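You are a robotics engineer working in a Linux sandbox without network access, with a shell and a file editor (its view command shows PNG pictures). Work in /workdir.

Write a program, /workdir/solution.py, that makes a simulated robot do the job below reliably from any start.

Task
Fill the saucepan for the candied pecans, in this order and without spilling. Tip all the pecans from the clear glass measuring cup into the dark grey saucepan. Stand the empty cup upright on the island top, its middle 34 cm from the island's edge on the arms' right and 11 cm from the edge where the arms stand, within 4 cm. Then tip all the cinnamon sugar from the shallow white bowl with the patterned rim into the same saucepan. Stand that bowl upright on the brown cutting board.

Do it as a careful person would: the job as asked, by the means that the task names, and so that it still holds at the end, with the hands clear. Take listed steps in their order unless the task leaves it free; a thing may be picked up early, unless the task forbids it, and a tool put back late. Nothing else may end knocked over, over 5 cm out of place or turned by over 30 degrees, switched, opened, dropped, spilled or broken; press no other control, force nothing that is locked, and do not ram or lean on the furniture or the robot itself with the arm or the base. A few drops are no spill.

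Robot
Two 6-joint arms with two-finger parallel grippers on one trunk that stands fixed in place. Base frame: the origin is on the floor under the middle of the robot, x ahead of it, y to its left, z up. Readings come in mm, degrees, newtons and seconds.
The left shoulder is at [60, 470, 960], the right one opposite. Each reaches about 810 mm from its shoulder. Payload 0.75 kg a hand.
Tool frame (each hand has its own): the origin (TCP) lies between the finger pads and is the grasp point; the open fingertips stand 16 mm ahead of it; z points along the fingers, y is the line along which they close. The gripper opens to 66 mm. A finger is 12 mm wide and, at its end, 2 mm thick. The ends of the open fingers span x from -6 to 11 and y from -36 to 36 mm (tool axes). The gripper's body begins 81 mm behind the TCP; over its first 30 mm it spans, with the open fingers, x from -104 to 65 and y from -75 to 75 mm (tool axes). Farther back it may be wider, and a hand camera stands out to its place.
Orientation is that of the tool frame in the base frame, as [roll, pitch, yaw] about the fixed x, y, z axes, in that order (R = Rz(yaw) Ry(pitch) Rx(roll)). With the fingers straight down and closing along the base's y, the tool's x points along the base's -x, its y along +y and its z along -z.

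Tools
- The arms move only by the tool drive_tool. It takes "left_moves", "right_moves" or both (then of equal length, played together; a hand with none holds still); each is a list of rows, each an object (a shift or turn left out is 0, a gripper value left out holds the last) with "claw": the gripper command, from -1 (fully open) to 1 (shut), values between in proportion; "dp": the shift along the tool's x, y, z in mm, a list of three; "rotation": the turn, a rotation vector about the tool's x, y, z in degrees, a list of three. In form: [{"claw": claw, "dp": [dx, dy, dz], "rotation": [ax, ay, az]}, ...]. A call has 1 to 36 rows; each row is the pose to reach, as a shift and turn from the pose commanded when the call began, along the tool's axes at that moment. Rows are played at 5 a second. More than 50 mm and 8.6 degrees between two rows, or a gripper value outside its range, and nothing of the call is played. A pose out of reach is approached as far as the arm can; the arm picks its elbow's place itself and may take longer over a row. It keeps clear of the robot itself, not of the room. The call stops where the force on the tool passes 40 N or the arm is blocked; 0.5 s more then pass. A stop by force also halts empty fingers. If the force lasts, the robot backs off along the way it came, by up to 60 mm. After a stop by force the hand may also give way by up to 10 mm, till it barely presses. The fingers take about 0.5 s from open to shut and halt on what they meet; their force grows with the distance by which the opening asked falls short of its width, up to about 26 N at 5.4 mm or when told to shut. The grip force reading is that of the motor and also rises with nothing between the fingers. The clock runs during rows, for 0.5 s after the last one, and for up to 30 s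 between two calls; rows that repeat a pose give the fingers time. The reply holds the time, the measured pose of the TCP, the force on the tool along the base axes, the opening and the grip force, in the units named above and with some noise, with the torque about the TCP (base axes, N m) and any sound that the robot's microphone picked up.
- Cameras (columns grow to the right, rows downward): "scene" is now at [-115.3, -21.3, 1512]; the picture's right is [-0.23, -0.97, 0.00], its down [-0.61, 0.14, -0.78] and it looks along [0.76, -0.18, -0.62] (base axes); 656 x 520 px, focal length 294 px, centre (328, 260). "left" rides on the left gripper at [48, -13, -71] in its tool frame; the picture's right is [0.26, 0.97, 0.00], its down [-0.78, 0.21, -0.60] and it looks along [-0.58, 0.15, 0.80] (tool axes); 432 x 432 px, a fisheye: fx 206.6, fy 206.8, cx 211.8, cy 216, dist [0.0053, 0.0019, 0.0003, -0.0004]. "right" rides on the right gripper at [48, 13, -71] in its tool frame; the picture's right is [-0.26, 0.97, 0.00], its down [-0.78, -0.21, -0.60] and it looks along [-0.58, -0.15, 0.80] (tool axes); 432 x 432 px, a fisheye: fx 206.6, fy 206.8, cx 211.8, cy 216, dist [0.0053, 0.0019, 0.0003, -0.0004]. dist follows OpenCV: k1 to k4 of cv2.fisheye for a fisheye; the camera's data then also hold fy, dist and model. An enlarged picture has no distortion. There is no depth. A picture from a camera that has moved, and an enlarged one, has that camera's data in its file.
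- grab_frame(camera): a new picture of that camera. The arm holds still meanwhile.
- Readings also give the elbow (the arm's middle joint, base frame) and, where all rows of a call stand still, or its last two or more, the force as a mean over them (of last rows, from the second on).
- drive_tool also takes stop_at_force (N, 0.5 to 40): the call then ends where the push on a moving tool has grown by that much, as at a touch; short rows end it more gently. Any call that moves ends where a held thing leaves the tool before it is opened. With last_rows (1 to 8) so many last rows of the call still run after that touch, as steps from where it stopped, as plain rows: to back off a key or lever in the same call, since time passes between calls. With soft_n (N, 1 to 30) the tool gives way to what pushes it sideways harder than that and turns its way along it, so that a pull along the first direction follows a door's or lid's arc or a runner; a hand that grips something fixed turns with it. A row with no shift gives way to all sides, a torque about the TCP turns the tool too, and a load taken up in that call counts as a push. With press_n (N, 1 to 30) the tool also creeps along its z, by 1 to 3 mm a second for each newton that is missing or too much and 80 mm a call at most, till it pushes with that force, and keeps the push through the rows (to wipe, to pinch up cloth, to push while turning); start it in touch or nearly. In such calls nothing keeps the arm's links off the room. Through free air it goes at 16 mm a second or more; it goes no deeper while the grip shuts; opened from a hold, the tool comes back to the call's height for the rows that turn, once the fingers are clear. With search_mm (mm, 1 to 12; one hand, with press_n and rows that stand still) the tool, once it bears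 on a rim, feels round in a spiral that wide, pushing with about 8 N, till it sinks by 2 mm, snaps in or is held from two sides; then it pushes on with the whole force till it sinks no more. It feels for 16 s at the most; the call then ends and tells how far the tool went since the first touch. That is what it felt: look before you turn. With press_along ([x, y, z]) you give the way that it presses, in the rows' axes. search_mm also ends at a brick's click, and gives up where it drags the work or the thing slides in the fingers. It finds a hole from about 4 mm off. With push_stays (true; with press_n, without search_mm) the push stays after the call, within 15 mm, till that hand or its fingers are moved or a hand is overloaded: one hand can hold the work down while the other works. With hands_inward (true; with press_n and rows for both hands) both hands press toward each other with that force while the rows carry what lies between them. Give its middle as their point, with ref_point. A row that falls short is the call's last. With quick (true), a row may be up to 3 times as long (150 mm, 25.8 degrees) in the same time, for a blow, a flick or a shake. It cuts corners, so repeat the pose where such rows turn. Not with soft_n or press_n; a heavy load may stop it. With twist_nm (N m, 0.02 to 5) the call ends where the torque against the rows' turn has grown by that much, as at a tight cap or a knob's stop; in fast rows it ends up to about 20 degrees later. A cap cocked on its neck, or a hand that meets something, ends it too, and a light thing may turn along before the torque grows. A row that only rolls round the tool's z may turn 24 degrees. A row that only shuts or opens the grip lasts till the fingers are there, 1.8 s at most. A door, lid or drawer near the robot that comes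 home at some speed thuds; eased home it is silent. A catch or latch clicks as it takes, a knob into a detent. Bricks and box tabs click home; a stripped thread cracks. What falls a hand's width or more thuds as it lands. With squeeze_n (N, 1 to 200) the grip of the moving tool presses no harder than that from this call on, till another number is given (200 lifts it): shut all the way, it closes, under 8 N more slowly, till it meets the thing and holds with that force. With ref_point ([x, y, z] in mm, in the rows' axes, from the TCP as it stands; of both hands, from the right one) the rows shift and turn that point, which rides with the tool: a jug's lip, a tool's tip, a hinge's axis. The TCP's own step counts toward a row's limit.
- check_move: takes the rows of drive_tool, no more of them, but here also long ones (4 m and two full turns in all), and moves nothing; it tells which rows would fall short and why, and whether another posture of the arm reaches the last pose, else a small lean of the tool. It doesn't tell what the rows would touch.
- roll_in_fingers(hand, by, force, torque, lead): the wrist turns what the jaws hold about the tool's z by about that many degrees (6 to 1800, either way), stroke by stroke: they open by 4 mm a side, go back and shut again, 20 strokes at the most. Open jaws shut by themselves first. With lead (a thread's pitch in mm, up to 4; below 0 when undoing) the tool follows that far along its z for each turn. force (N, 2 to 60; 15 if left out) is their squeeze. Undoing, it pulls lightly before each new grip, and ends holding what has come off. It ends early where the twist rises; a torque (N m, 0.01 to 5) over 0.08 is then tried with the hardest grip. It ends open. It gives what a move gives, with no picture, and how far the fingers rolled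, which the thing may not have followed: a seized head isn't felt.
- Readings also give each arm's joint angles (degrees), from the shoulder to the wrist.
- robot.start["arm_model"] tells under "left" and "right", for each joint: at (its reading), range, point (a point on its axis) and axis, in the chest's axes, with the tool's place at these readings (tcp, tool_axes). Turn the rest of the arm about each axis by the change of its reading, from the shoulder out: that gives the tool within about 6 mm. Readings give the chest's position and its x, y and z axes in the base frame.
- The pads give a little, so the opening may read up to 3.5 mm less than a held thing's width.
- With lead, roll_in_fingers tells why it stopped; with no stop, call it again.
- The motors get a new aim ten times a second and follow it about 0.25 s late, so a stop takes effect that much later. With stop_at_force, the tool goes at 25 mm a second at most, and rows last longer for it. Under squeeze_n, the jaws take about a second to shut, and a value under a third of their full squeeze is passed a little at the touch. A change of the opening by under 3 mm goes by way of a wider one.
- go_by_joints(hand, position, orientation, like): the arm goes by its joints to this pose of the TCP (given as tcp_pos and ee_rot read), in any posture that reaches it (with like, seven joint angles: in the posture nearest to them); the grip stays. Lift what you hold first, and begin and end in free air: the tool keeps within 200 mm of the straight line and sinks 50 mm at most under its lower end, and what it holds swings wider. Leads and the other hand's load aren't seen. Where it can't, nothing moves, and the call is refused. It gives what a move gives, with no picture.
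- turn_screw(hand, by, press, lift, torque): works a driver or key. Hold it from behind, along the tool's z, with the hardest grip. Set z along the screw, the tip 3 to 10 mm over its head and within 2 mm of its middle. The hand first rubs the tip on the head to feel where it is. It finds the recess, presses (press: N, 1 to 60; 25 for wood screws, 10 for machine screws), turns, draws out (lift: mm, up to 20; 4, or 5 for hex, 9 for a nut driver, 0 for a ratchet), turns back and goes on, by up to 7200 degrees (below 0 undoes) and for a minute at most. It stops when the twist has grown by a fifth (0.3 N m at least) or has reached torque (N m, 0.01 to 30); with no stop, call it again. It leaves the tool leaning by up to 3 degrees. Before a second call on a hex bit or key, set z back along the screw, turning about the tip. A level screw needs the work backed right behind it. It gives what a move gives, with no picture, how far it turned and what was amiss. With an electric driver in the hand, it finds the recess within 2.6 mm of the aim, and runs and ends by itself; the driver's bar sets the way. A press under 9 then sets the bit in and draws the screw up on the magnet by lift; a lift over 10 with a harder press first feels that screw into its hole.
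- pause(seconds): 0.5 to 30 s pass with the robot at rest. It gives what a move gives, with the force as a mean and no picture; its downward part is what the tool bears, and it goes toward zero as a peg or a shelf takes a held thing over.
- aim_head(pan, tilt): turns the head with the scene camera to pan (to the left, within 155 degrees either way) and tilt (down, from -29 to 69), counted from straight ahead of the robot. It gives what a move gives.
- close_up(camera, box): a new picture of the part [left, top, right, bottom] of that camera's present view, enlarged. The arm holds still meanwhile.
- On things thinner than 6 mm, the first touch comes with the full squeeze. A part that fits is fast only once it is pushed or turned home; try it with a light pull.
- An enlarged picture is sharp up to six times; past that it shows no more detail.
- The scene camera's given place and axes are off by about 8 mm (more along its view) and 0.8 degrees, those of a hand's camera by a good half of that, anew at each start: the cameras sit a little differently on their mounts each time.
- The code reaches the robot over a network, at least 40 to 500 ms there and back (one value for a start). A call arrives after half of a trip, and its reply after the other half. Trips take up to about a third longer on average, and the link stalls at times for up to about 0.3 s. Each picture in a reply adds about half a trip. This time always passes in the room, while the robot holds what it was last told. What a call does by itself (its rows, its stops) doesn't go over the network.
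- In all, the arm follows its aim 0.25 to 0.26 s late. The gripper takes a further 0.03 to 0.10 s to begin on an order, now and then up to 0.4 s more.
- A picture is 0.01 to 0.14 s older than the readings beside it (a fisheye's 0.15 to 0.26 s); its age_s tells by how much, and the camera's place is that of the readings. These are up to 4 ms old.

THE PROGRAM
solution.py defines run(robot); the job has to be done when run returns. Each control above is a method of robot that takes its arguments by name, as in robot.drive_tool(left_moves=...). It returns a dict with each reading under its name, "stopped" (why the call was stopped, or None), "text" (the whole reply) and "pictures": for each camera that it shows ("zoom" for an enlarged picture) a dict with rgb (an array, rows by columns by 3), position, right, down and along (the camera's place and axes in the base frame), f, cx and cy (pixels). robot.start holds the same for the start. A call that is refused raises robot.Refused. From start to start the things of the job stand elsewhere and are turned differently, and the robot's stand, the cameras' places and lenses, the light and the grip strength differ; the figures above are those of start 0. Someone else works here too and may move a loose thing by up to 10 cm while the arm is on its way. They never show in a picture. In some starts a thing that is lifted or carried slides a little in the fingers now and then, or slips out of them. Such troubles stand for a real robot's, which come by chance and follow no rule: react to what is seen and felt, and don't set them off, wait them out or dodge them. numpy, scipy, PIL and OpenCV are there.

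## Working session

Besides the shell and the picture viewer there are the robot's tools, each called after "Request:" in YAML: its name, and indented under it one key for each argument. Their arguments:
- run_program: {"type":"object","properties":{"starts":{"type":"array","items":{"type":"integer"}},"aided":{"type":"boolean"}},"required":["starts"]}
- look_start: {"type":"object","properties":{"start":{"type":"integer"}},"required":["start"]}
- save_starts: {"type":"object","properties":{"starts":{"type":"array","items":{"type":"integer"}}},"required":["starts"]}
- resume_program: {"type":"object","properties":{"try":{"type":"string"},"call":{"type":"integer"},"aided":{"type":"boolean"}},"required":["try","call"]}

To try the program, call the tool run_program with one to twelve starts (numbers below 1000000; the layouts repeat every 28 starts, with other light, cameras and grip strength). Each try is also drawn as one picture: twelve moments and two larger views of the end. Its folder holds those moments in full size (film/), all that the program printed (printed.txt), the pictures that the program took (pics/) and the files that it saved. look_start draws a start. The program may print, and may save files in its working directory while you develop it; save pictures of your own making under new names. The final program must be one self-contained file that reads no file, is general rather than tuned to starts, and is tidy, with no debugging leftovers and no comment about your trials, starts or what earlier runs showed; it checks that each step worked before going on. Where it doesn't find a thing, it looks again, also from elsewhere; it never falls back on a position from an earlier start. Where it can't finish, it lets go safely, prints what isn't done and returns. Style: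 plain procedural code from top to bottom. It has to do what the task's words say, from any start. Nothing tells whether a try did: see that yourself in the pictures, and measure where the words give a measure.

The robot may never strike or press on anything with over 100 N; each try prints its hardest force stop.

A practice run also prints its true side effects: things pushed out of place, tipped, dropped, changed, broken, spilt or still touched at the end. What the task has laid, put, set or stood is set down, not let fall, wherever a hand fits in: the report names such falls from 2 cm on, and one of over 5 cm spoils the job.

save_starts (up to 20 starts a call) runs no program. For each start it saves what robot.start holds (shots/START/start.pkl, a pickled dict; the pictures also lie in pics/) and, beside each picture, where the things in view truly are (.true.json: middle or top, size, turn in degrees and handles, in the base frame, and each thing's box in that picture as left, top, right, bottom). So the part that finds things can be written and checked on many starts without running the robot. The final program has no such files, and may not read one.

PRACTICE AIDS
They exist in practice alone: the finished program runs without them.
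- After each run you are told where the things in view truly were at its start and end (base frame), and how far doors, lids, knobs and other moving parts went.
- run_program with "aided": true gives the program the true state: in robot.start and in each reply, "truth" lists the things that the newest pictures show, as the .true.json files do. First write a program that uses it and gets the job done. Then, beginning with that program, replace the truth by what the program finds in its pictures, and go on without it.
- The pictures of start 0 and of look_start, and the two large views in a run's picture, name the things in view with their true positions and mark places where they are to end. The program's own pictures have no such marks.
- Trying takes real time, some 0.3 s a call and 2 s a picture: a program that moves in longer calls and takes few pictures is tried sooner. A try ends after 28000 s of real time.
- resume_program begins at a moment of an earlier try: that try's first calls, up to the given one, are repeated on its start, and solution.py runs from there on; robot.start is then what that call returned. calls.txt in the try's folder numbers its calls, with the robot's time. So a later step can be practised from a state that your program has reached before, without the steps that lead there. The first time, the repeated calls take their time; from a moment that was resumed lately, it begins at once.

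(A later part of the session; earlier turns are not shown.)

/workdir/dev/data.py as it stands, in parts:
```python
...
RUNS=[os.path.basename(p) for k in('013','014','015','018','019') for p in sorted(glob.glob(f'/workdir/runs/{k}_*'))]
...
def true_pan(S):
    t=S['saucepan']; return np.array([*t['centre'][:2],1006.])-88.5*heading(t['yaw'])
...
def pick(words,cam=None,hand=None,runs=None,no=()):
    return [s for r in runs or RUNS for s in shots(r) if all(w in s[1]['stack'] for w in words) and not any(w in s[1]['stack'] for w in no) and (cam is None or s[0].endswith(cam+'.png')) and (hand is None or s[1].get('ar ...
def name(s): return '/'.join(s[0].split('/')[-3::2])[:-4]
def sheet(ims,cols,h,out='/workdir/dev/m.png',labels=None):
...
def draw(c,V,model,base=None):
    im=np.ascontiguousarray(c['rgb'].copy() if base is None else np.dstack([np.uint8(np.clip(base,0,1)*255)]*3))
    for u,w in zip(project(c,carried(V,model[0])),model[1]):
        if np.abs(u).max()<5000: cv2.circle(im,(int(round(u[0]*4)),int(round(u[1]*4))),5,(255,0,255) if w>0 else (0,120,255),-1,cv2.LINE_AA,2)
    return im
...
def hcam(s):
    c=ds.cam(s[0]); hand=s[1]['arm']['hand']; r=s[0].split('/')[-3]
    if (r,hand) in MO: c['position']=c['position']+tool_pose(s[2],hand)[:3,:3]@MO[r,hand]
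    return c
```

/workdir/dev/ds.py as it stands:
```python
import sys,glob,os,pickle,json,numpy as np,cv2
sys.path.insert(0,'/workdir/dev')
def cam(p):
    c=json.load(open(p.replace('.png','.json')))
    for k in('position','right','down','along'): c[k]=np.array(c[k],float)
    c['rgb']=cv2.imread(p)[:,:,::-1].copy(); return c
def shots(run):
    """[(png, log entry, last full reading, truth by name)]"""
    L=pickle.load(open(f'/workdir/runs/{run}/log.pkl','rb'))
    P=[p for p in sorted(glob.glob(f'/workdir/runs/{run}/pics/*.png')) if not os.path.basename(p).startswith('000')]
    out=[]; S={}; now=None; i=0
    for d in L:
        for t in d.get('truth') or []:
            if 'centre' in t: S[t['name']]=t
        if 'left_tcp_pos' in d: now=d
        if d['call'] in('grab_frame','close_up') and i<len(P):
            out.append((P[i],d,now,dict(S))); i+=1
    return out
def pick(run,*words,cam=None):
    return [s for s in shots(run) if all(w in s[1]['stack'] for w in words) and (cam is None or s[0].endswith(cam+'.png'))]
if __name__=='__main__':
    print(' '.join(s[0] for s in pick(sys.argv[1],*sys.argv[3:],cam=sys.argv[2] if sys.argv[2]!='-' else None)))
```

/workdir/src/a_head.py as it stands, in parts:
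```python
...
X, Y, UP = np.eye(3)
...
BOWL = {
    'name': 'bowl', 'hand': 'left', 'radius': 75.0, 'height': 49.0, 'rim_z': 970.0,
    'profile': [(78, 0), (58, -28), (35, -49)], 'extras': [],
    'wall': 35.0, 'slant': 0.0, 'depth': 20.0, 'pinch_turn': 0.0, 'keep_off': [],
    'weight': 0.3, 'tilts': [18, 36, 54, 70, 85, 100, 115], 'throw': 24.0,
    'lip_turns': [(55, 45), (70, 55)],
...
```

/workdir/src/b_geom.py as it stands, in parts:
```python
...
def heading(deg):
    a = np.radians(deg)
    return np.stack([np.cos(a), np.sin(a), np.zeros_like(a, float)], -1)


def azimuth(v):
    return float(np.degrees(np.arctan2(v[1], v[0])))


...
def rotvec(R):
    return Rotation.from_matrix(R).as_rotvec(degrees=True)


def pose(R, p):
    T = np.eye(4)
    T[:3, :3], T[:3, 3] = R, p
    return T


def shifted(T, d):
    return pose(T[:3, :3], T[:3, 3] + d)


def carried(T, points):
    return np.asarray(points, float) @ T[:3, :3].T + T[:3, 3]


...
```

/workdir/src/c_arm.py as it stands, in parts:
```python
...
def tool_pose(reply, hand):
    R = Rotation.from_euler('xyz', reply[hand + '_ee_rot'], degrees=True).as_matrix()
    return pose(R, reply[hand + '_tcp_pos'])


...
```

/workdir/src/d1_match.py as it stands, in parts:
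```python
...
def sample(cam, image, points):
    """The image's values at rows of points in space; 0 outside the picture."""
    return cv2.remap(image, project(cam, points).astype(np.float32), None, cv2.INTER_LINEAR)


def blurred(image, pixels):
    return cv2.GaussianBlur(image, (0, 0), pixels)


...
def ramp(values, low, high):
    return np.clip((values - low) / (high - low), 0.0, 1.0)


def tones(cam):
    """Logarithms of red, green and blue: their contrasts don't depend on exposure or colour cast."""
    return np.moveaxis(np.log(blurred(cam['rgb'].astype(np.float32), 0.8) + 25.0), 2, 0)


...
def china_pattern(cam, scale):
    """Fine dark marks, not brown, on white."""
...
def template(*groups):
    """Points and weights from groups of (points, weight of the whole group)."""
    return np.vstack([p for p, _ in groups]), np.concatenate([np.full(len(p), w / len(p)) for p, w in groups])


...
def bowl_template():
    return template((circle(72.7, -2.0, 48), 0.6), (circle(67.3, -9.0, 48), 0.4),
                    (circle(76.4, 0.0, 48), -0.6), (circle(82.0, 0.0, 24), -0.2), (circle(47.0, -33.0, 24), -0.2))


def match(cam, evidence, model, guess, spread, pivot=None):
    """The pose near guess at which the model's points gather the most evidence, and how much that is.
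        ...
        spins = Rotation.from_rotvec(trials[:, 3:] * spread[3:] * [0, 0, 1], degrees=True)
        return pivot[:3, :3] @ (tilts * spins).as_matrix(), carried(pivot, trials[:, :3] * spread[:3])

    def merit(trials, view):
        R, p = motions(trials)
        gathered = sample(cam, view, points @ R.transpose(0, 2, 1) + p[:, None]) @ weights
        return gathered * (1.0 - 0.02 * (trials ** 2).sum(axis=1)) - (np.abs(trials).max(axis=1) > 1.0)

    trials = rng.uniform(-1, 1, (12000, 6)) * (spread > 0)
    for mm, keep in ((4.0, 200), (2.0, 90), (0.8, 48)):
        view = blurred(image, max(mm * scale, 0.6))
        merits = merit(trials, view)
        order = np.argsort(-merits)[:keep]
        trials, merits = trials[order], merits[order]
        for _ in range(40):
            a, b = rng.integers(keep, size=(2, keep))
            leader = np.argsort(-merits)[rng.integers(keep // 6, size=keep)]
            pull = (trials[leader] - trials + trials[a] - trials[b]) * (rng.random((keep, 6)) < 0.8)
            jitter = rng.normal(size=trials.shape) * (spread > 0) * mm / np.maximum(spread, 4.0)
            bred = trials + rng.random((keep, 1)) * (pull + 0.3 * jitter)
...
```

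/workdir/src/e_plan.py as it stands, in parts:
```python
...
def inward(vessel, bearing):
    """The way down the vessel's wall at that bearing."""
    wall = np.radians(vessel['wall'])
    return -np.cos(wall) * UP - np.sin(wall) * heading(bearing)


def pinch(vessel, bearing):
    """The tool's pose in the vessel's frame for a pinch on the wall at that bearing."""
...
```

View /workdir/dev/m.png

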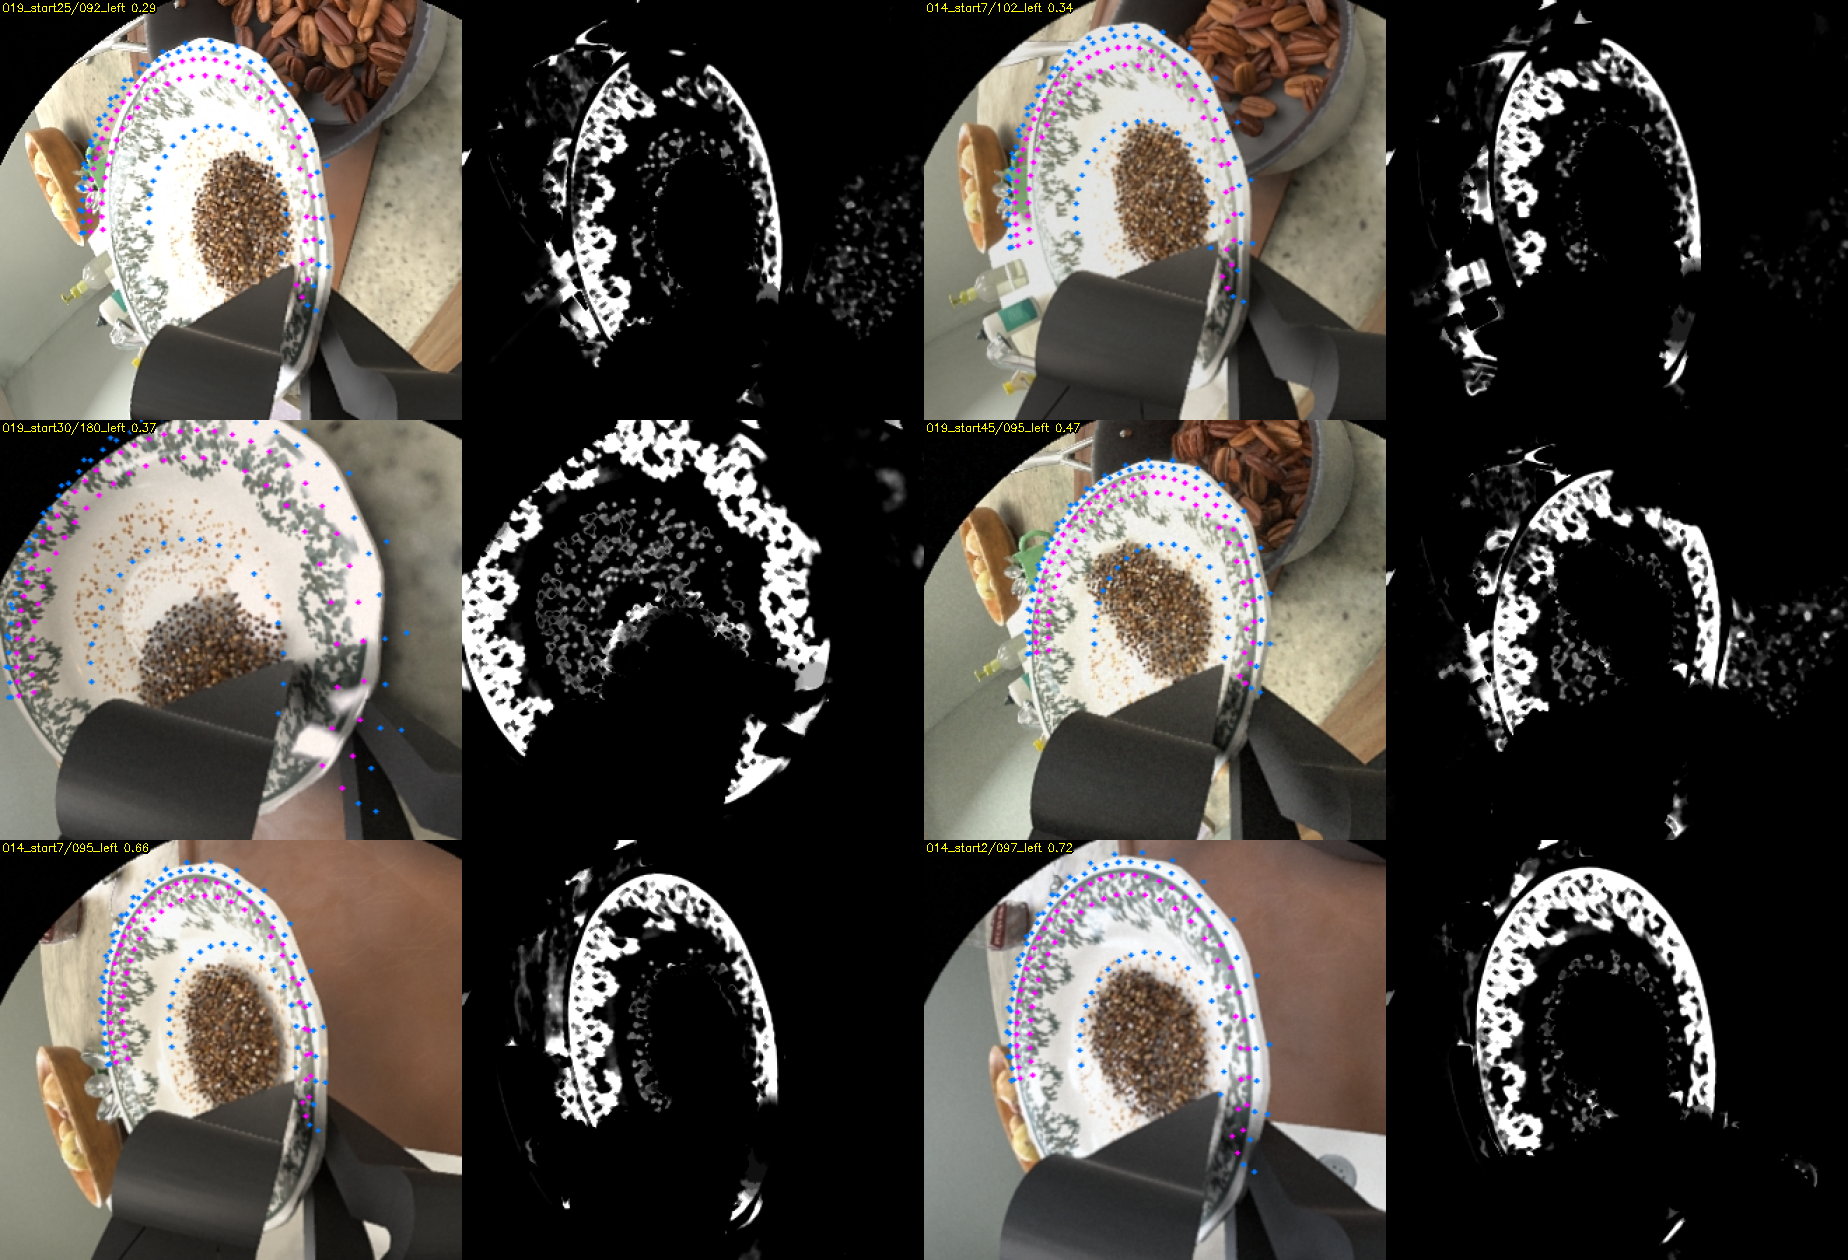

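```bash
cd /workdir; python3 - <<'EOF'
p='src/d1_match.py'; s=open(p).read()
s=s.replace("""        view = blurred(image, max(mm * scale, 0.6))
        merits = merit(trials, view)""","""        view, trials[-1] = blurred(image, max(mm * scale, 0.6)), 0.0
        merits = merit(trials, view)""")
open(p,'w').write(s)
EOF
cd dev; cat > t10.py <<'EOF'
from data import *
import sys,time
v,hand=BOWL,'left'
def arc(r,z,a,b,n=24): return r*heading(np.linspace(a,b,n))+z*UP
def learn(cam,V,b):
    points=np.vstack([arc(r,z,b+10,b+250,70) for r,z in((75,-0.5),(72,-3),(69,-6.5),(66,-10),(63,-14),(59,-19),(54,-25))])
    scale=cam['f']/np.linalg.norm(V[:3,3]-cam['position'])
    values=sample(cam,blurred(china_pattern(cam,scale),0.8*scale),carried(V,points)[None])[0]
    w=values-values.mean()
    return points,w/(w@values)
out=[]
for r in RUNS[int(sys.argv[1])::int(sys.argv[2])]:
  line=r; G=None
  for s in pick(['measure_grip'],hand,hand,[r]):
    h=s[1]['arm']['hold']
    if h is None: continue
    c=hcam(s); T=tool_pose(s[2],hand); G0=pinch(v,h['bearing'])
    b=h['bearing']; down=inward(v,b); al=heading(b-90); P=pose(np.c_[al,np.cross(down,al),down],G0[:3,3])
    if 'pick_up' in s[1]['stack']:
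        W=T@np.linalg.inv(shifted(G0,-7*down)); V,sc=match(c,china_pattern,bowl_template(),W,[0,8,0,8,20,8],W@P); M=learn(c,V,b)
    else:
        W=T@np.linalg.inv(G); V,sc=match(c,china_pattern,M,W,[8,2,15,10,25,6],W@P)
    G=np.linalg.inv(V)@T; D=np.linalg.inv(P)@G0@np.linalg.inv(G)@P
    rv=rotvec(D[:3,:3])
    line+=' |%.2f d%.0f y%.0f h%.0f t%.0f s%.0f'%(sc,-G[2,3]/np.cos(np.radians(v['wall'])),D[1,3],rv[0],rv[1],rv[2])
    out.append((sc,draw(c,V,M)[:300,:330],name(s)+' %.2f'%sc,draw(c,V,(np.zeros((0,3)),[]),china_pattern(c,c['f']/np.linalg.norm(W[:3,3]-c['position'])))[:300,:330]))
  print(line)
out.sort(key=lambda x:x[0]); o=out[:3]+out[3::len(out)//3][:3]
sheet([i for x in o for i in (x[1],x[3])],4,420,labels=[l for x in o for l in(x[2],'')])
EOF
time python3 t10.py 0 3
```

```text
013_start0 |0.47 d11 y-3 h-1 t3 s1 |0.97 d12 y-3 h-1 t3 s1 |0.99 d11 y-3 h-1 t3 s1 |0.99 d11 y-3 h-1 t3 s1 |0.99 d11 y-3 h-1 t3 s1 |0.66 d12 y-3 h-0 t3 s1 |0.77 d12 y-2 h-1 t3 s1 |0.97 d11 y-3 h-0 t3 s1
014_start11 |0.40 d13 y-0 h-1 t-0 s1 |0.95 d14 y-0 h1 t-1 s-0 |0.96 d14 y0 h1 t-0 s-0 |0.97 d14 y0 h1 t-0 s-1 |0.96 d14 y0 h1 t-0 s-1 |0.66 d14 y-0 h2 t-0 s-1 |0.66 d13 y0 h1 t-0 s-1 |0.98 d13 y0 h0 t-1 s-1
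014_start3 |0.45 d10 y-4 h-1 t1 s2 |1.00 d11 y-4 h-1 t1 s1 |0.97 d13 y-3 h-1 t1 s1 |0.98 d12 y-4 h-1 t1 s1 |0.96 d12 y-3 h-1 t1 s1 |0.66 d11 y-4 h-1 t1 s1 |0.55 d13 y-4 h0 t-4 s-5 |0.85 d12 y-4 h0 t-5 s-6
014_start6 |0.39 d10 y-5 h-2 t0 s-1 |0.97 d11 y-5 h-1 t0 s-1 |0.42 d-3 y-6 h9 t2 s-4 |0.45 d11 y-3 h-2 t6 s5 |0.97 d11 y-3 h-1 t5 s6 |0.98 d12 y-2 h-1 t5 s6 |0.98 d12 y-2 h-1 t5 s6 |0.97 d12 y-2 h-1 t5 s6 |0.73 d12 y-2 h-0 t5 s7 |0.80 d11 y-2 h-1 t5 s7 |0.95 d10 y-3 h-1 t3 s7
014_start9 |0.39 d11 y-3 h-2 t3 s2 |0.82 d12 y-2 h3 t2 s2 |0.79 d14 y-1 h4 t2 s2 |0.82 d14 y-1 h4 t2 s2 |0.84 d15 y-1 h4 t2 s2 |0.59 d14 y-2 h4 t1 s2 |0.70 d14 y-0 h4 t2 s2 |0.88 d10 y-2 h-0 t-1 s3
015_start14 |0.47 d10 y-4 h-3 t-1 s2 |0.82 d12 y-2 h2 t-2 s1 |0.84 d13 y-2 h2 t-1 s1 |0.84 d13 y-2 h2 t-1 s1 |0.85 d13 y-2 h2 t-1 s1 |0.76 d13 y-2 h3 t-1 s1 |0.73 d10 y-1 h2 t0 s0 |0.82 d7 y-2 h-2 t-6 s-2
015_start17 |0.43 d10 y-5 h2 t14 s3 |0.99 d11 y-5 h2 t14 s3 |1.00 d11 y-5 h2 t14 s3 |1.00 d11 y-5 h2 t14 s3 |0.99 d11 y-5 h2 t14 s3 |1.00 d11 y-5 h2 t15 s3 |0.44 d10 y-4 h3 t10 s-0 |1.00 d11 y-4 h3 t9 s-0 |1.00 d11 y-4 h3 t9 s0 |1.00 d11 y-5 h3 t9 s-0 |1.00 d11 y-4 h3 t9 s0 |0.99 d10 y-4 h3 t9 s0 |0.40 d10 y-4 h2 t16 s2 |1.00 d11 y-5 h2 t16 s2 |1.00 d12 y-4 h2 t16 s2 |1.00 d12 y-4 h2 t16 s2 |1.00 d12 y-4 h3 t16 s2 |0.97 d11 y-5 h3 t16 s2 |0.41 d11 y-4 h3 t11 s2 |0.99 d11 y-4 h3 t11 s2 |0.96 d11 y-4 h3 t11 s2 |0.99 d11 y-4 h3 t11 s2 |0.98 d11 y-4 h3 t11 s2 |0.98 d11 y-4 h3 t11 s2 |0.39 d10 y-5 h3 t18 s-2 |0.99 d12 y-5 h3 t18 s-2 |1.00 d11 y-5 h3 t18 s-2 |0.99 d12 y-4 h3 t18 s-2 |0.99 d12 y-5 h3 t18 s-1 |0.98 d11 y-5 h3 t18 s-1 |0.38 d11 y-4 h1 t13 s4 |0.98 d12 y-4 h2 t13 s4 |0.99 d11 y-4 h2 t13 s4 |0.99 d12 y-4 h2 t13 s4 |0.98 d12 y-4 h2 t13 s4 |0.99 d11 y-4 h2 t13 s4
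015_start20 |0.49 d11 y-3 h-1 t-2 s6 |1.01 d13 y-3 h-1 t-2 s6 |1.00 d13 y-2 h-1 t-2 s6 |1.00 d13 y-2 h-1 t-2 s6 |0.99 d13 y-3 h-1 t-2 s7 |0.83 d13 y-2 h-1 t-1 s7 |0.79 d12 y-3 h-1 t-2 s7 |1.01 d13 y-3 h-1 t-2 s6
015_start23 |0.42 d10 y-4 h0 t-0 s5 |1.01 d11 y-4 h0 t-0 s5 |1.01 d11 y-4 h0 t-0 s5 |0.97 d11 y-4 h0 t-0 s5 |0.96 d11 y-4 h0 t-0 s5 |0.84 d12 y-4 h0 t-0 s5 |0.88 d11 y-4 h0 t-0 s5 |0.99 d10 y-4 h0 t-0 s5
018_start2 |0.44 d11 y-3 h-0 t4 s-1 |1.01 d12 y-3 h-0 t4 s-1 |1.01 d12 y-3 h-0 t4 s-1 |1.01 d12 y-3 h-0 t4 s-2 |1.00 d12 y-3 h-0 t4 s-1 |0.72 d13 y-3 h0 t4 s-1 |0.82 d12 y-3 h-0 t4 s-1 |0.85 d14 y-3 h-0 t-3 s-1
019_start25 |0.43 d10 y-5 h-3 t1 s4 |0.82 d11 y-3 h2 t0 s4 |0.87 d12 y-3 h3 t1 s5 |0.86 d13 y-2 h3 t1 s5 |0.86 d13 y-2 h3 t1 s5 |0.57 d13 y-3 h3 t1 s5 |0.70 d12 y-2 h2 t1 s5 |0.88 d12 y-3 h2 t-0 s5
019_start28 |0.41 d9 y-5 h-2 t0 s-1 |1.00 d10 y-5 h-2 t-0 s-1 |1.00 d10 y-5 h-2 t-0 s-1 |0.96 d10 y-5 h-2 t-0 s-1 |0.96 d10 y-5 h-2 t-0 s-1 |0.86 d10 y-5 h-2 t0 s-1 |0.86 d10 y-5 h-2 t-0 s-1 |0.91 d7 y-5 h-1 t-2 s-1
019_start31 |0.41 d11 y-3 h-1 t-1 s3 |1.00 d11 y-3 h-2 t-1 s3 |0.11 d5 y-0 h-11 t12 s-4 |0.15 d1 y3 h-20 t4 s4 |0.45 d10 y-5 h-2 t-1 s-1 |0.99 d10 y-5 h-2 t-1 s-1 |0.98 d11 y-4 h-2 t-1 s-1 |0.98 d11 y-4 h-2 t-1 s-1 |0.98 d11 y-5 h-2 t-1 s-1 |0.68 d11 y-5 h-2 t-1 s-1 |0.74 d11 y-4 h-2 t-1 s-1 |0.97 d10 y-5 h-2 t-1 s-1
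019_start38 |0.40 d10 y-4 h-3 t-1 s3 |1.01 d11 y-4 h-3 t-1 s3 |1.00 d12 y-3 h-3 t-1 s3 |0.99 d11 y-4 h-2 t-1 s3 |0.98 d11 y-4 h-2 t-1 s3 |0.66 d12 y-4 h-2 t-0 s3 |0.73 d10 y-4 h-2 t-1 s3 |0.92 d11 y-4 h-2 t-2 s3
real	2m52.726s
user	2m27.067s
sys	0m43.227s
```

```bash
cd /workdir; cd dev; cat > t11.py <<'EOF'
from data import *
S=pick(['find_pan'],'zoom',runs=[r for r in RUNS if r[:3] in('018','019')])
print(len(S))
ims=[];L=[]
for s in S[:6]+S[18:24]+S[30:36]+S[-6:]:
    c=ds.cam(s[0]); ims.append(c['rgb']); L.append(name(s))
print(c['rgb'].shape,c['f'])
sheet(ims,6,250,labels=L)
EOF
python3 t11.py
```

```text
94
(520, 656, 3) 1073.5
```

View /workdir/dev/m.png

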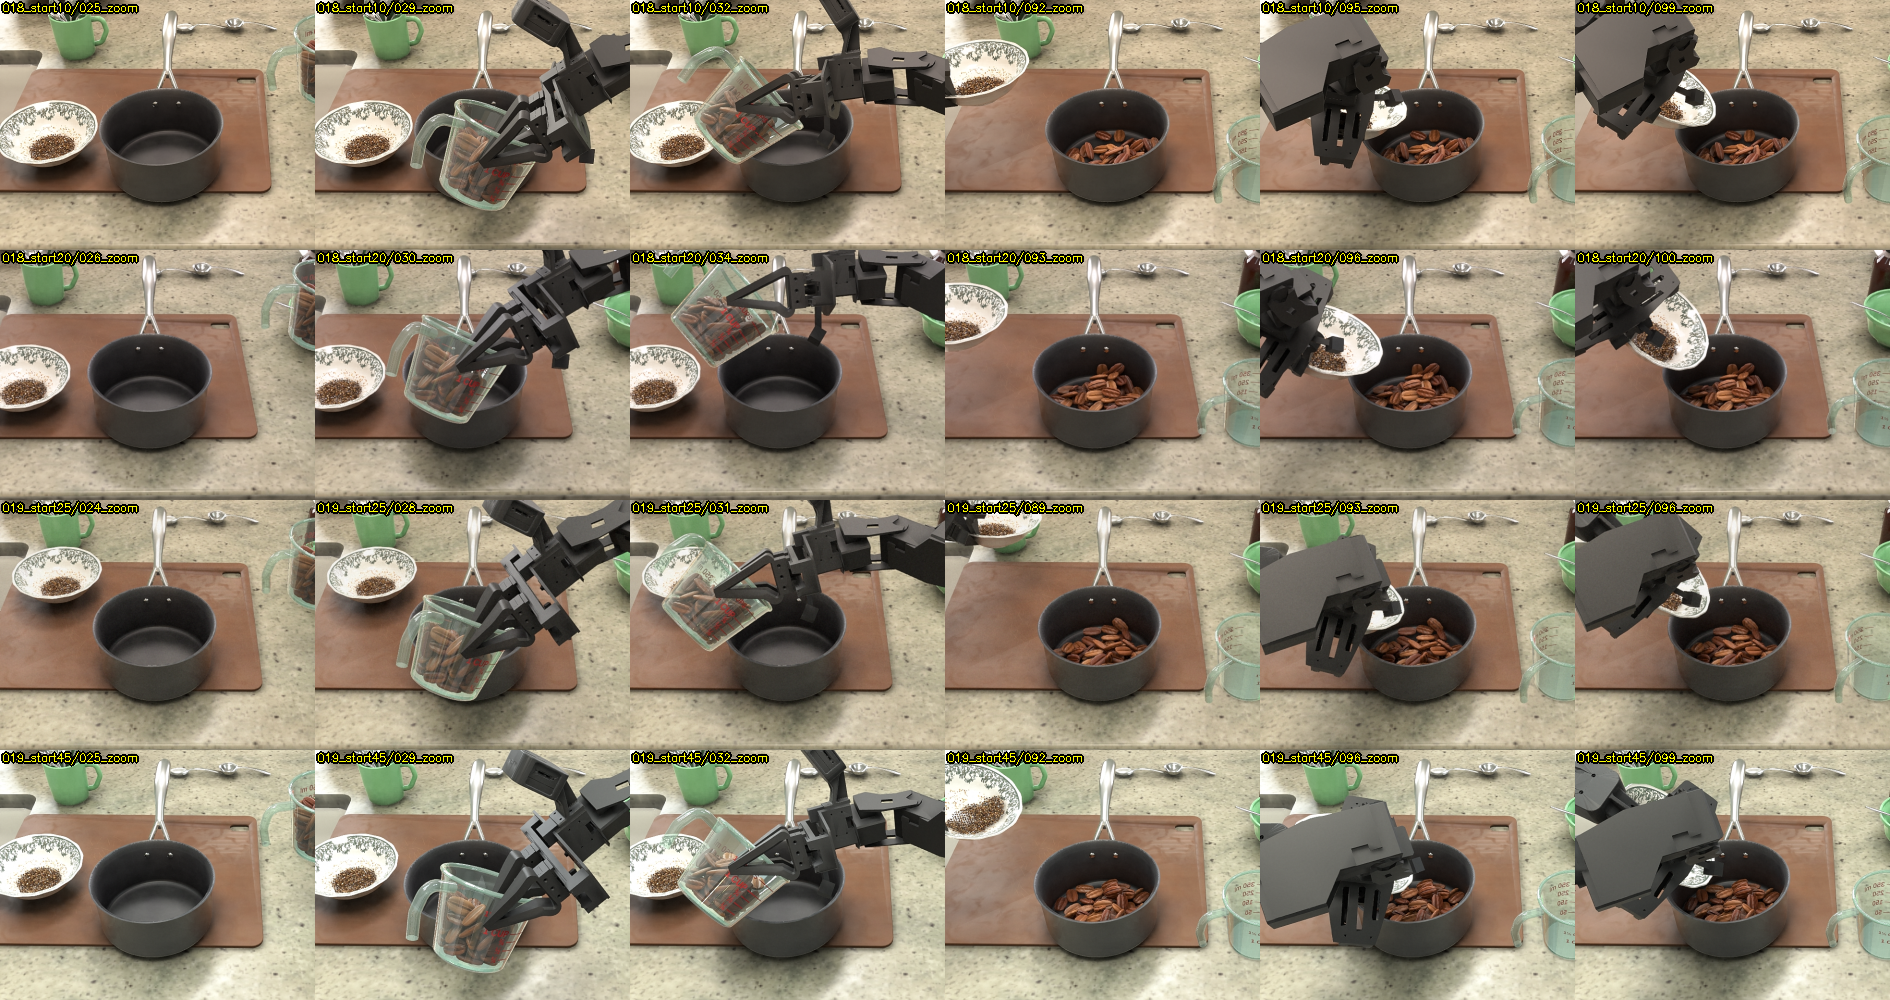

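```bash
cd /workdir/dev; cat > t11.py <<'EOF'
from data import *
S=pick(['aim_head'],'scene')
print(len(S))
ims=[];L=[]
for s in S[1::7][:6]:
    c=ds.cam(s[0]); ims.append(c['rgb']); L.append(name(s))
print(c['rgb'].shape,c['f'],c['position'],c['along'])
print({k:(v['centre'],v.get('size'),v.get('yaw')) for k,v in s[3].items()})
sheet(ims,3,520,labels=L)
EOF
python3 t11.py
```

```text
41
(520, 656, 3) 245.7 [-118.3   -0.  1501.6] [ 0.71  0.   -0.71]
{'glass measuring cup': ([484.0, -179.0, 961.0], [157.0, 110.0, 93.0], -75.0), 'saucepan': ([548.0, 47.0, 988.0], [359.0, 182.0, 133.0], 0.0), 'island top': ([940.0, 427.0, 898.0], [1887.0, 1280.0, 34.0], 90.0), 'patterned bowl': ([608.0, 266.0, 946.0], [156.0, 152.0, 49.0], 85.0)}
```

View /workdir/dev/m.png

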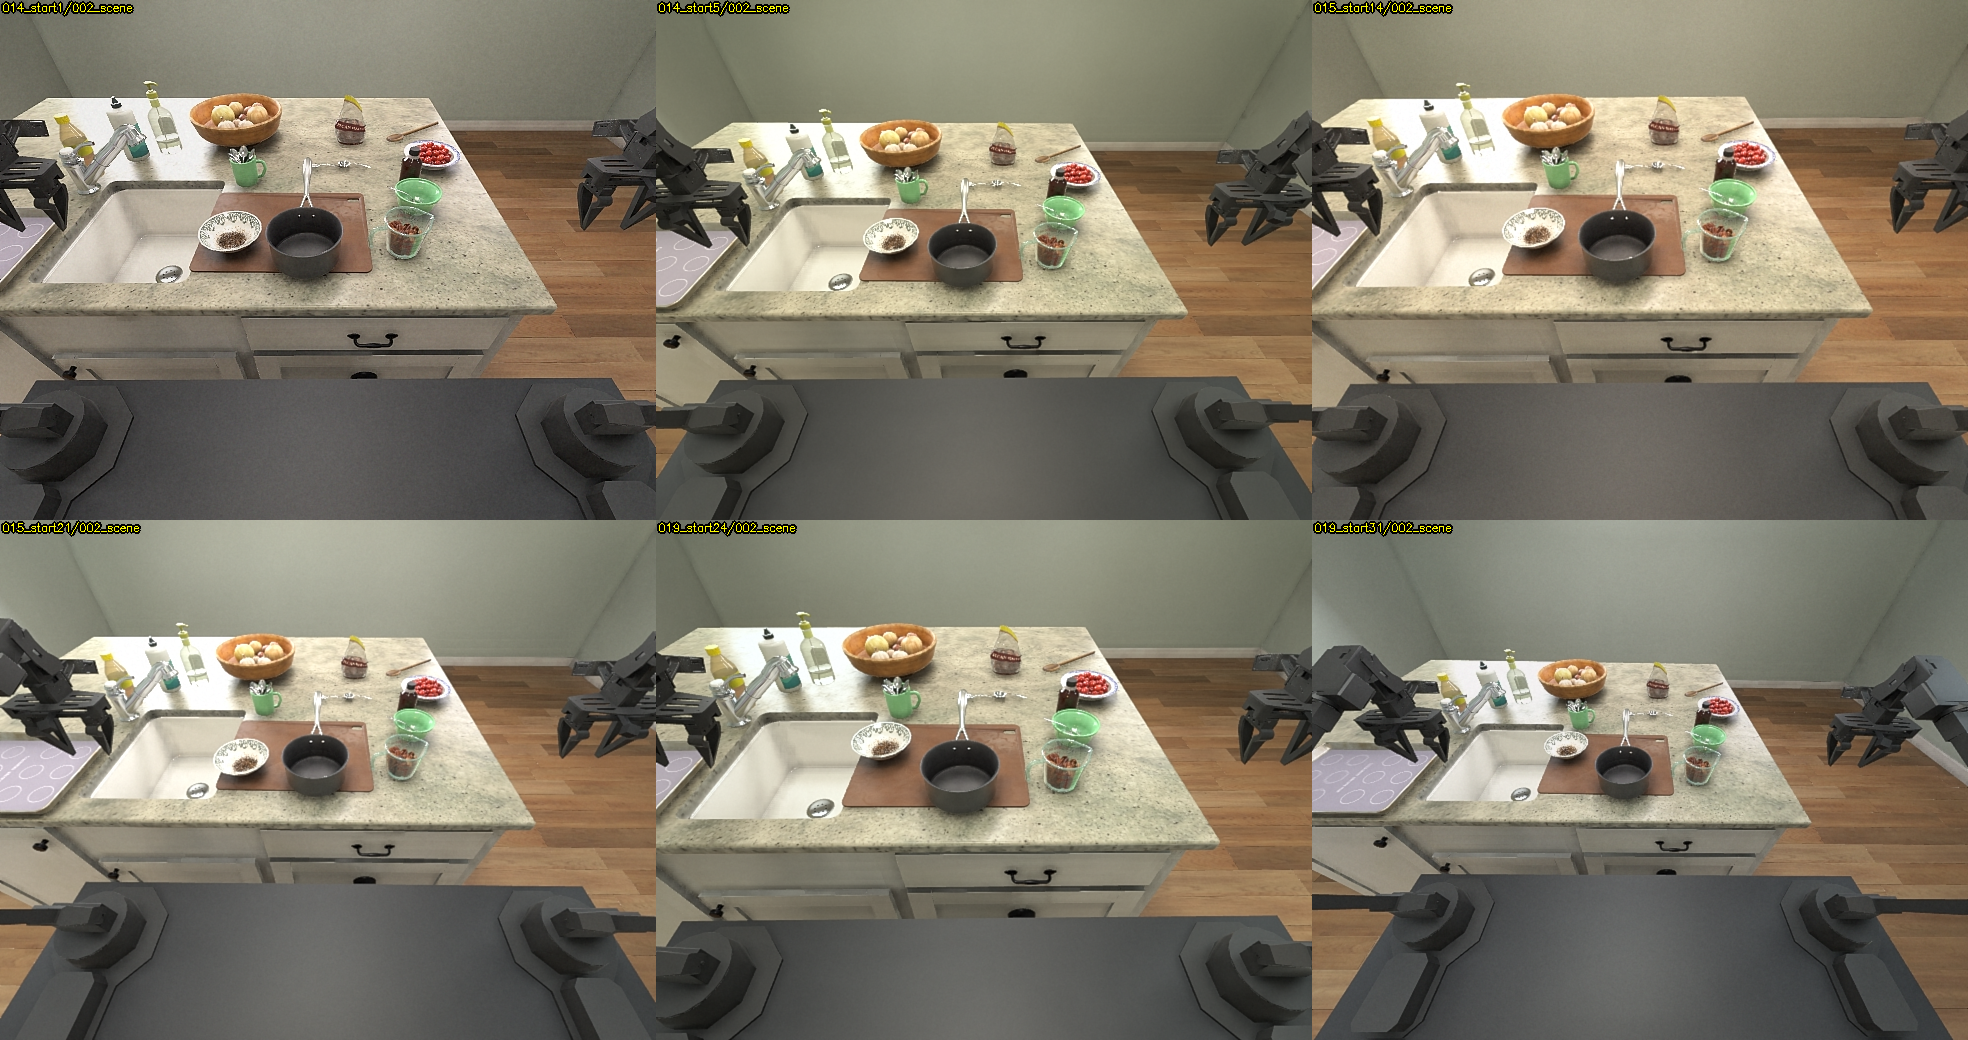

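```bash
cd /workdir; python3 - <<'EOF'
p='src/d1_match.py'; s=open(p).read()
s=s.replace("""    trials = rng.uniform(-1, 1, (12000, 6)) * (spread > 0)
""","""    trials = rng.uniform(-1, 1, (2000000 // len(points), 6)) * (spread > 0)
""")
open(p,'w').write(s)
EOF
cd dev; cat > t12.py <<'EOF'
from data import *
import sys,time
def arc(r,z,a,b,n=24): return r*heading(np.linspace(a,b,n))+z*UP
def line(a,b,n): return np.linspace(a,b,n)
def stone(cam):
    red,green,blue=tones(cam); lit=blue>np.percentile(blue,75)
    return [t-np.median(t[lit]) for t in(red,green,blue)]
def pale_stone(cam,scale):
    red,green,blue=stone(cam)
    return ramp(green,-0.6,-0.2)*ramp(green-red,-0.2,-0.08)
def brown_wood(cam,scale):
    red,green,blue=stone(cam)
    return ramp(red-green,0.1,0.22)
def dark_grey(cam,scale):
    red,green,blue=stone(cam)
    return ramp(red,-0.55,-0.85)*ramp(red-green,0.2,0.1)
def corner_template():
    return template((line((14,30,0),(14,560,0),40),0.5),(line((-14,30,0),(-14,560,0),40),-0.5),
                    (line((30,14,0),(450,14,0),40),0.5),(line((30,-14,0),(450,-14,0),40),-0.5))
def rect(a,b,n=16):
    c=np.array([(a,b,0),(a,-b,0),(-a,-b,0),(-a,b,0),(a,b,0)],float)
    return np.vstack([np.linspace(p,q,n,endpoint=False) for p,q in zip(c,c[1:])])
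def board_template(): return template((rect(162-8,222-8),1),(rect(162+8,222+8),-1))
def pan_template():
    def sil(d): return np.vstack([arc(91+d,0,-95,95,32),arc(86+d,-82,105,255,24)])
    return template((sil(-6),0.8),(sil(6),-0.8),(sil(-22),0.2),(sil(22),-0.2))
if __name__=='__main__':
  E={k:[] for k in('corner','board','pan')}; out=[]
  for s in pick(['aim_head'],'scene'):
    c=ds.cam(s[0]); t=s[3]['island top']; C=np.array([t['centre'][0]-640,t['centre'][1]-943.5,915]); 
    V,sc=match(c,pale_stone,corner_template(),pose(np.eye(3),[350,-520,915]),[200,300,0,0,0,20]); E['corner'].append([*(V[:2,3]-C[:2]),azimuth(V[:3,0]),sc])
    im=draw(c,V,corner_template())
    B,sc=match(c,brown_wood,board_template(),pose(np.eye(3),[550,0,921]),[250,400,0,0,0,90]); E['board'].append([*(B[:2,3]-C[:2]-[272,622.5]),azimuth(B[:3,0]),sc])
    im=draw(dict(c,rgb=im),B,board_template())
    P,sc=match(c,dark_grey,pan_template(),pose(np.eye(3),[520,0,1006]),[220,400,0,0,0,0]); E['pan'].append([*(P[:3,3]-true_pan(s[3])),sc])
    im=draw(dict(c,rgb=im),P,pan_template())
    out.append([im,np.uint8(255*np.dstack([brown_wood(c,1),pale_stone(c,1),dark_grey(c,1)]))])
  for k,A in E.items():
    A=np.array(A); print(k,'mean',A.mean(0),'std',A.std(0),'min',A.min(0),'max',A.max(0))
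  sheet([i[100:420] for x in out[1::10] for i in x],2,400)
EOF
time python3 t12.py
```

```text
corner mean [-2.41 -2.08  0.32  0.94] std [10.19 15.57  0.59  0.03] min [-26.   -28.4   -1.2    0.89] max [19.45 31.65  1.7   0.97]
board mean [-1.68  4.46 -0.34  0.48] std [13.74 10.43  0.54  0.06] min [-36.31 -16.58  -1.41   0.35] max [21.75 32.09  0.82  0.63]
pan mean [-3.9   1.91  0.    0.73] std [13.47  8.26  0.    0.1 ] min [-37.94 -15.02   0.     0.49] max [19.33 15.93  0.    0.86]
real	0m39.446s
user	0m46.536s
sys	0m6.217s
```

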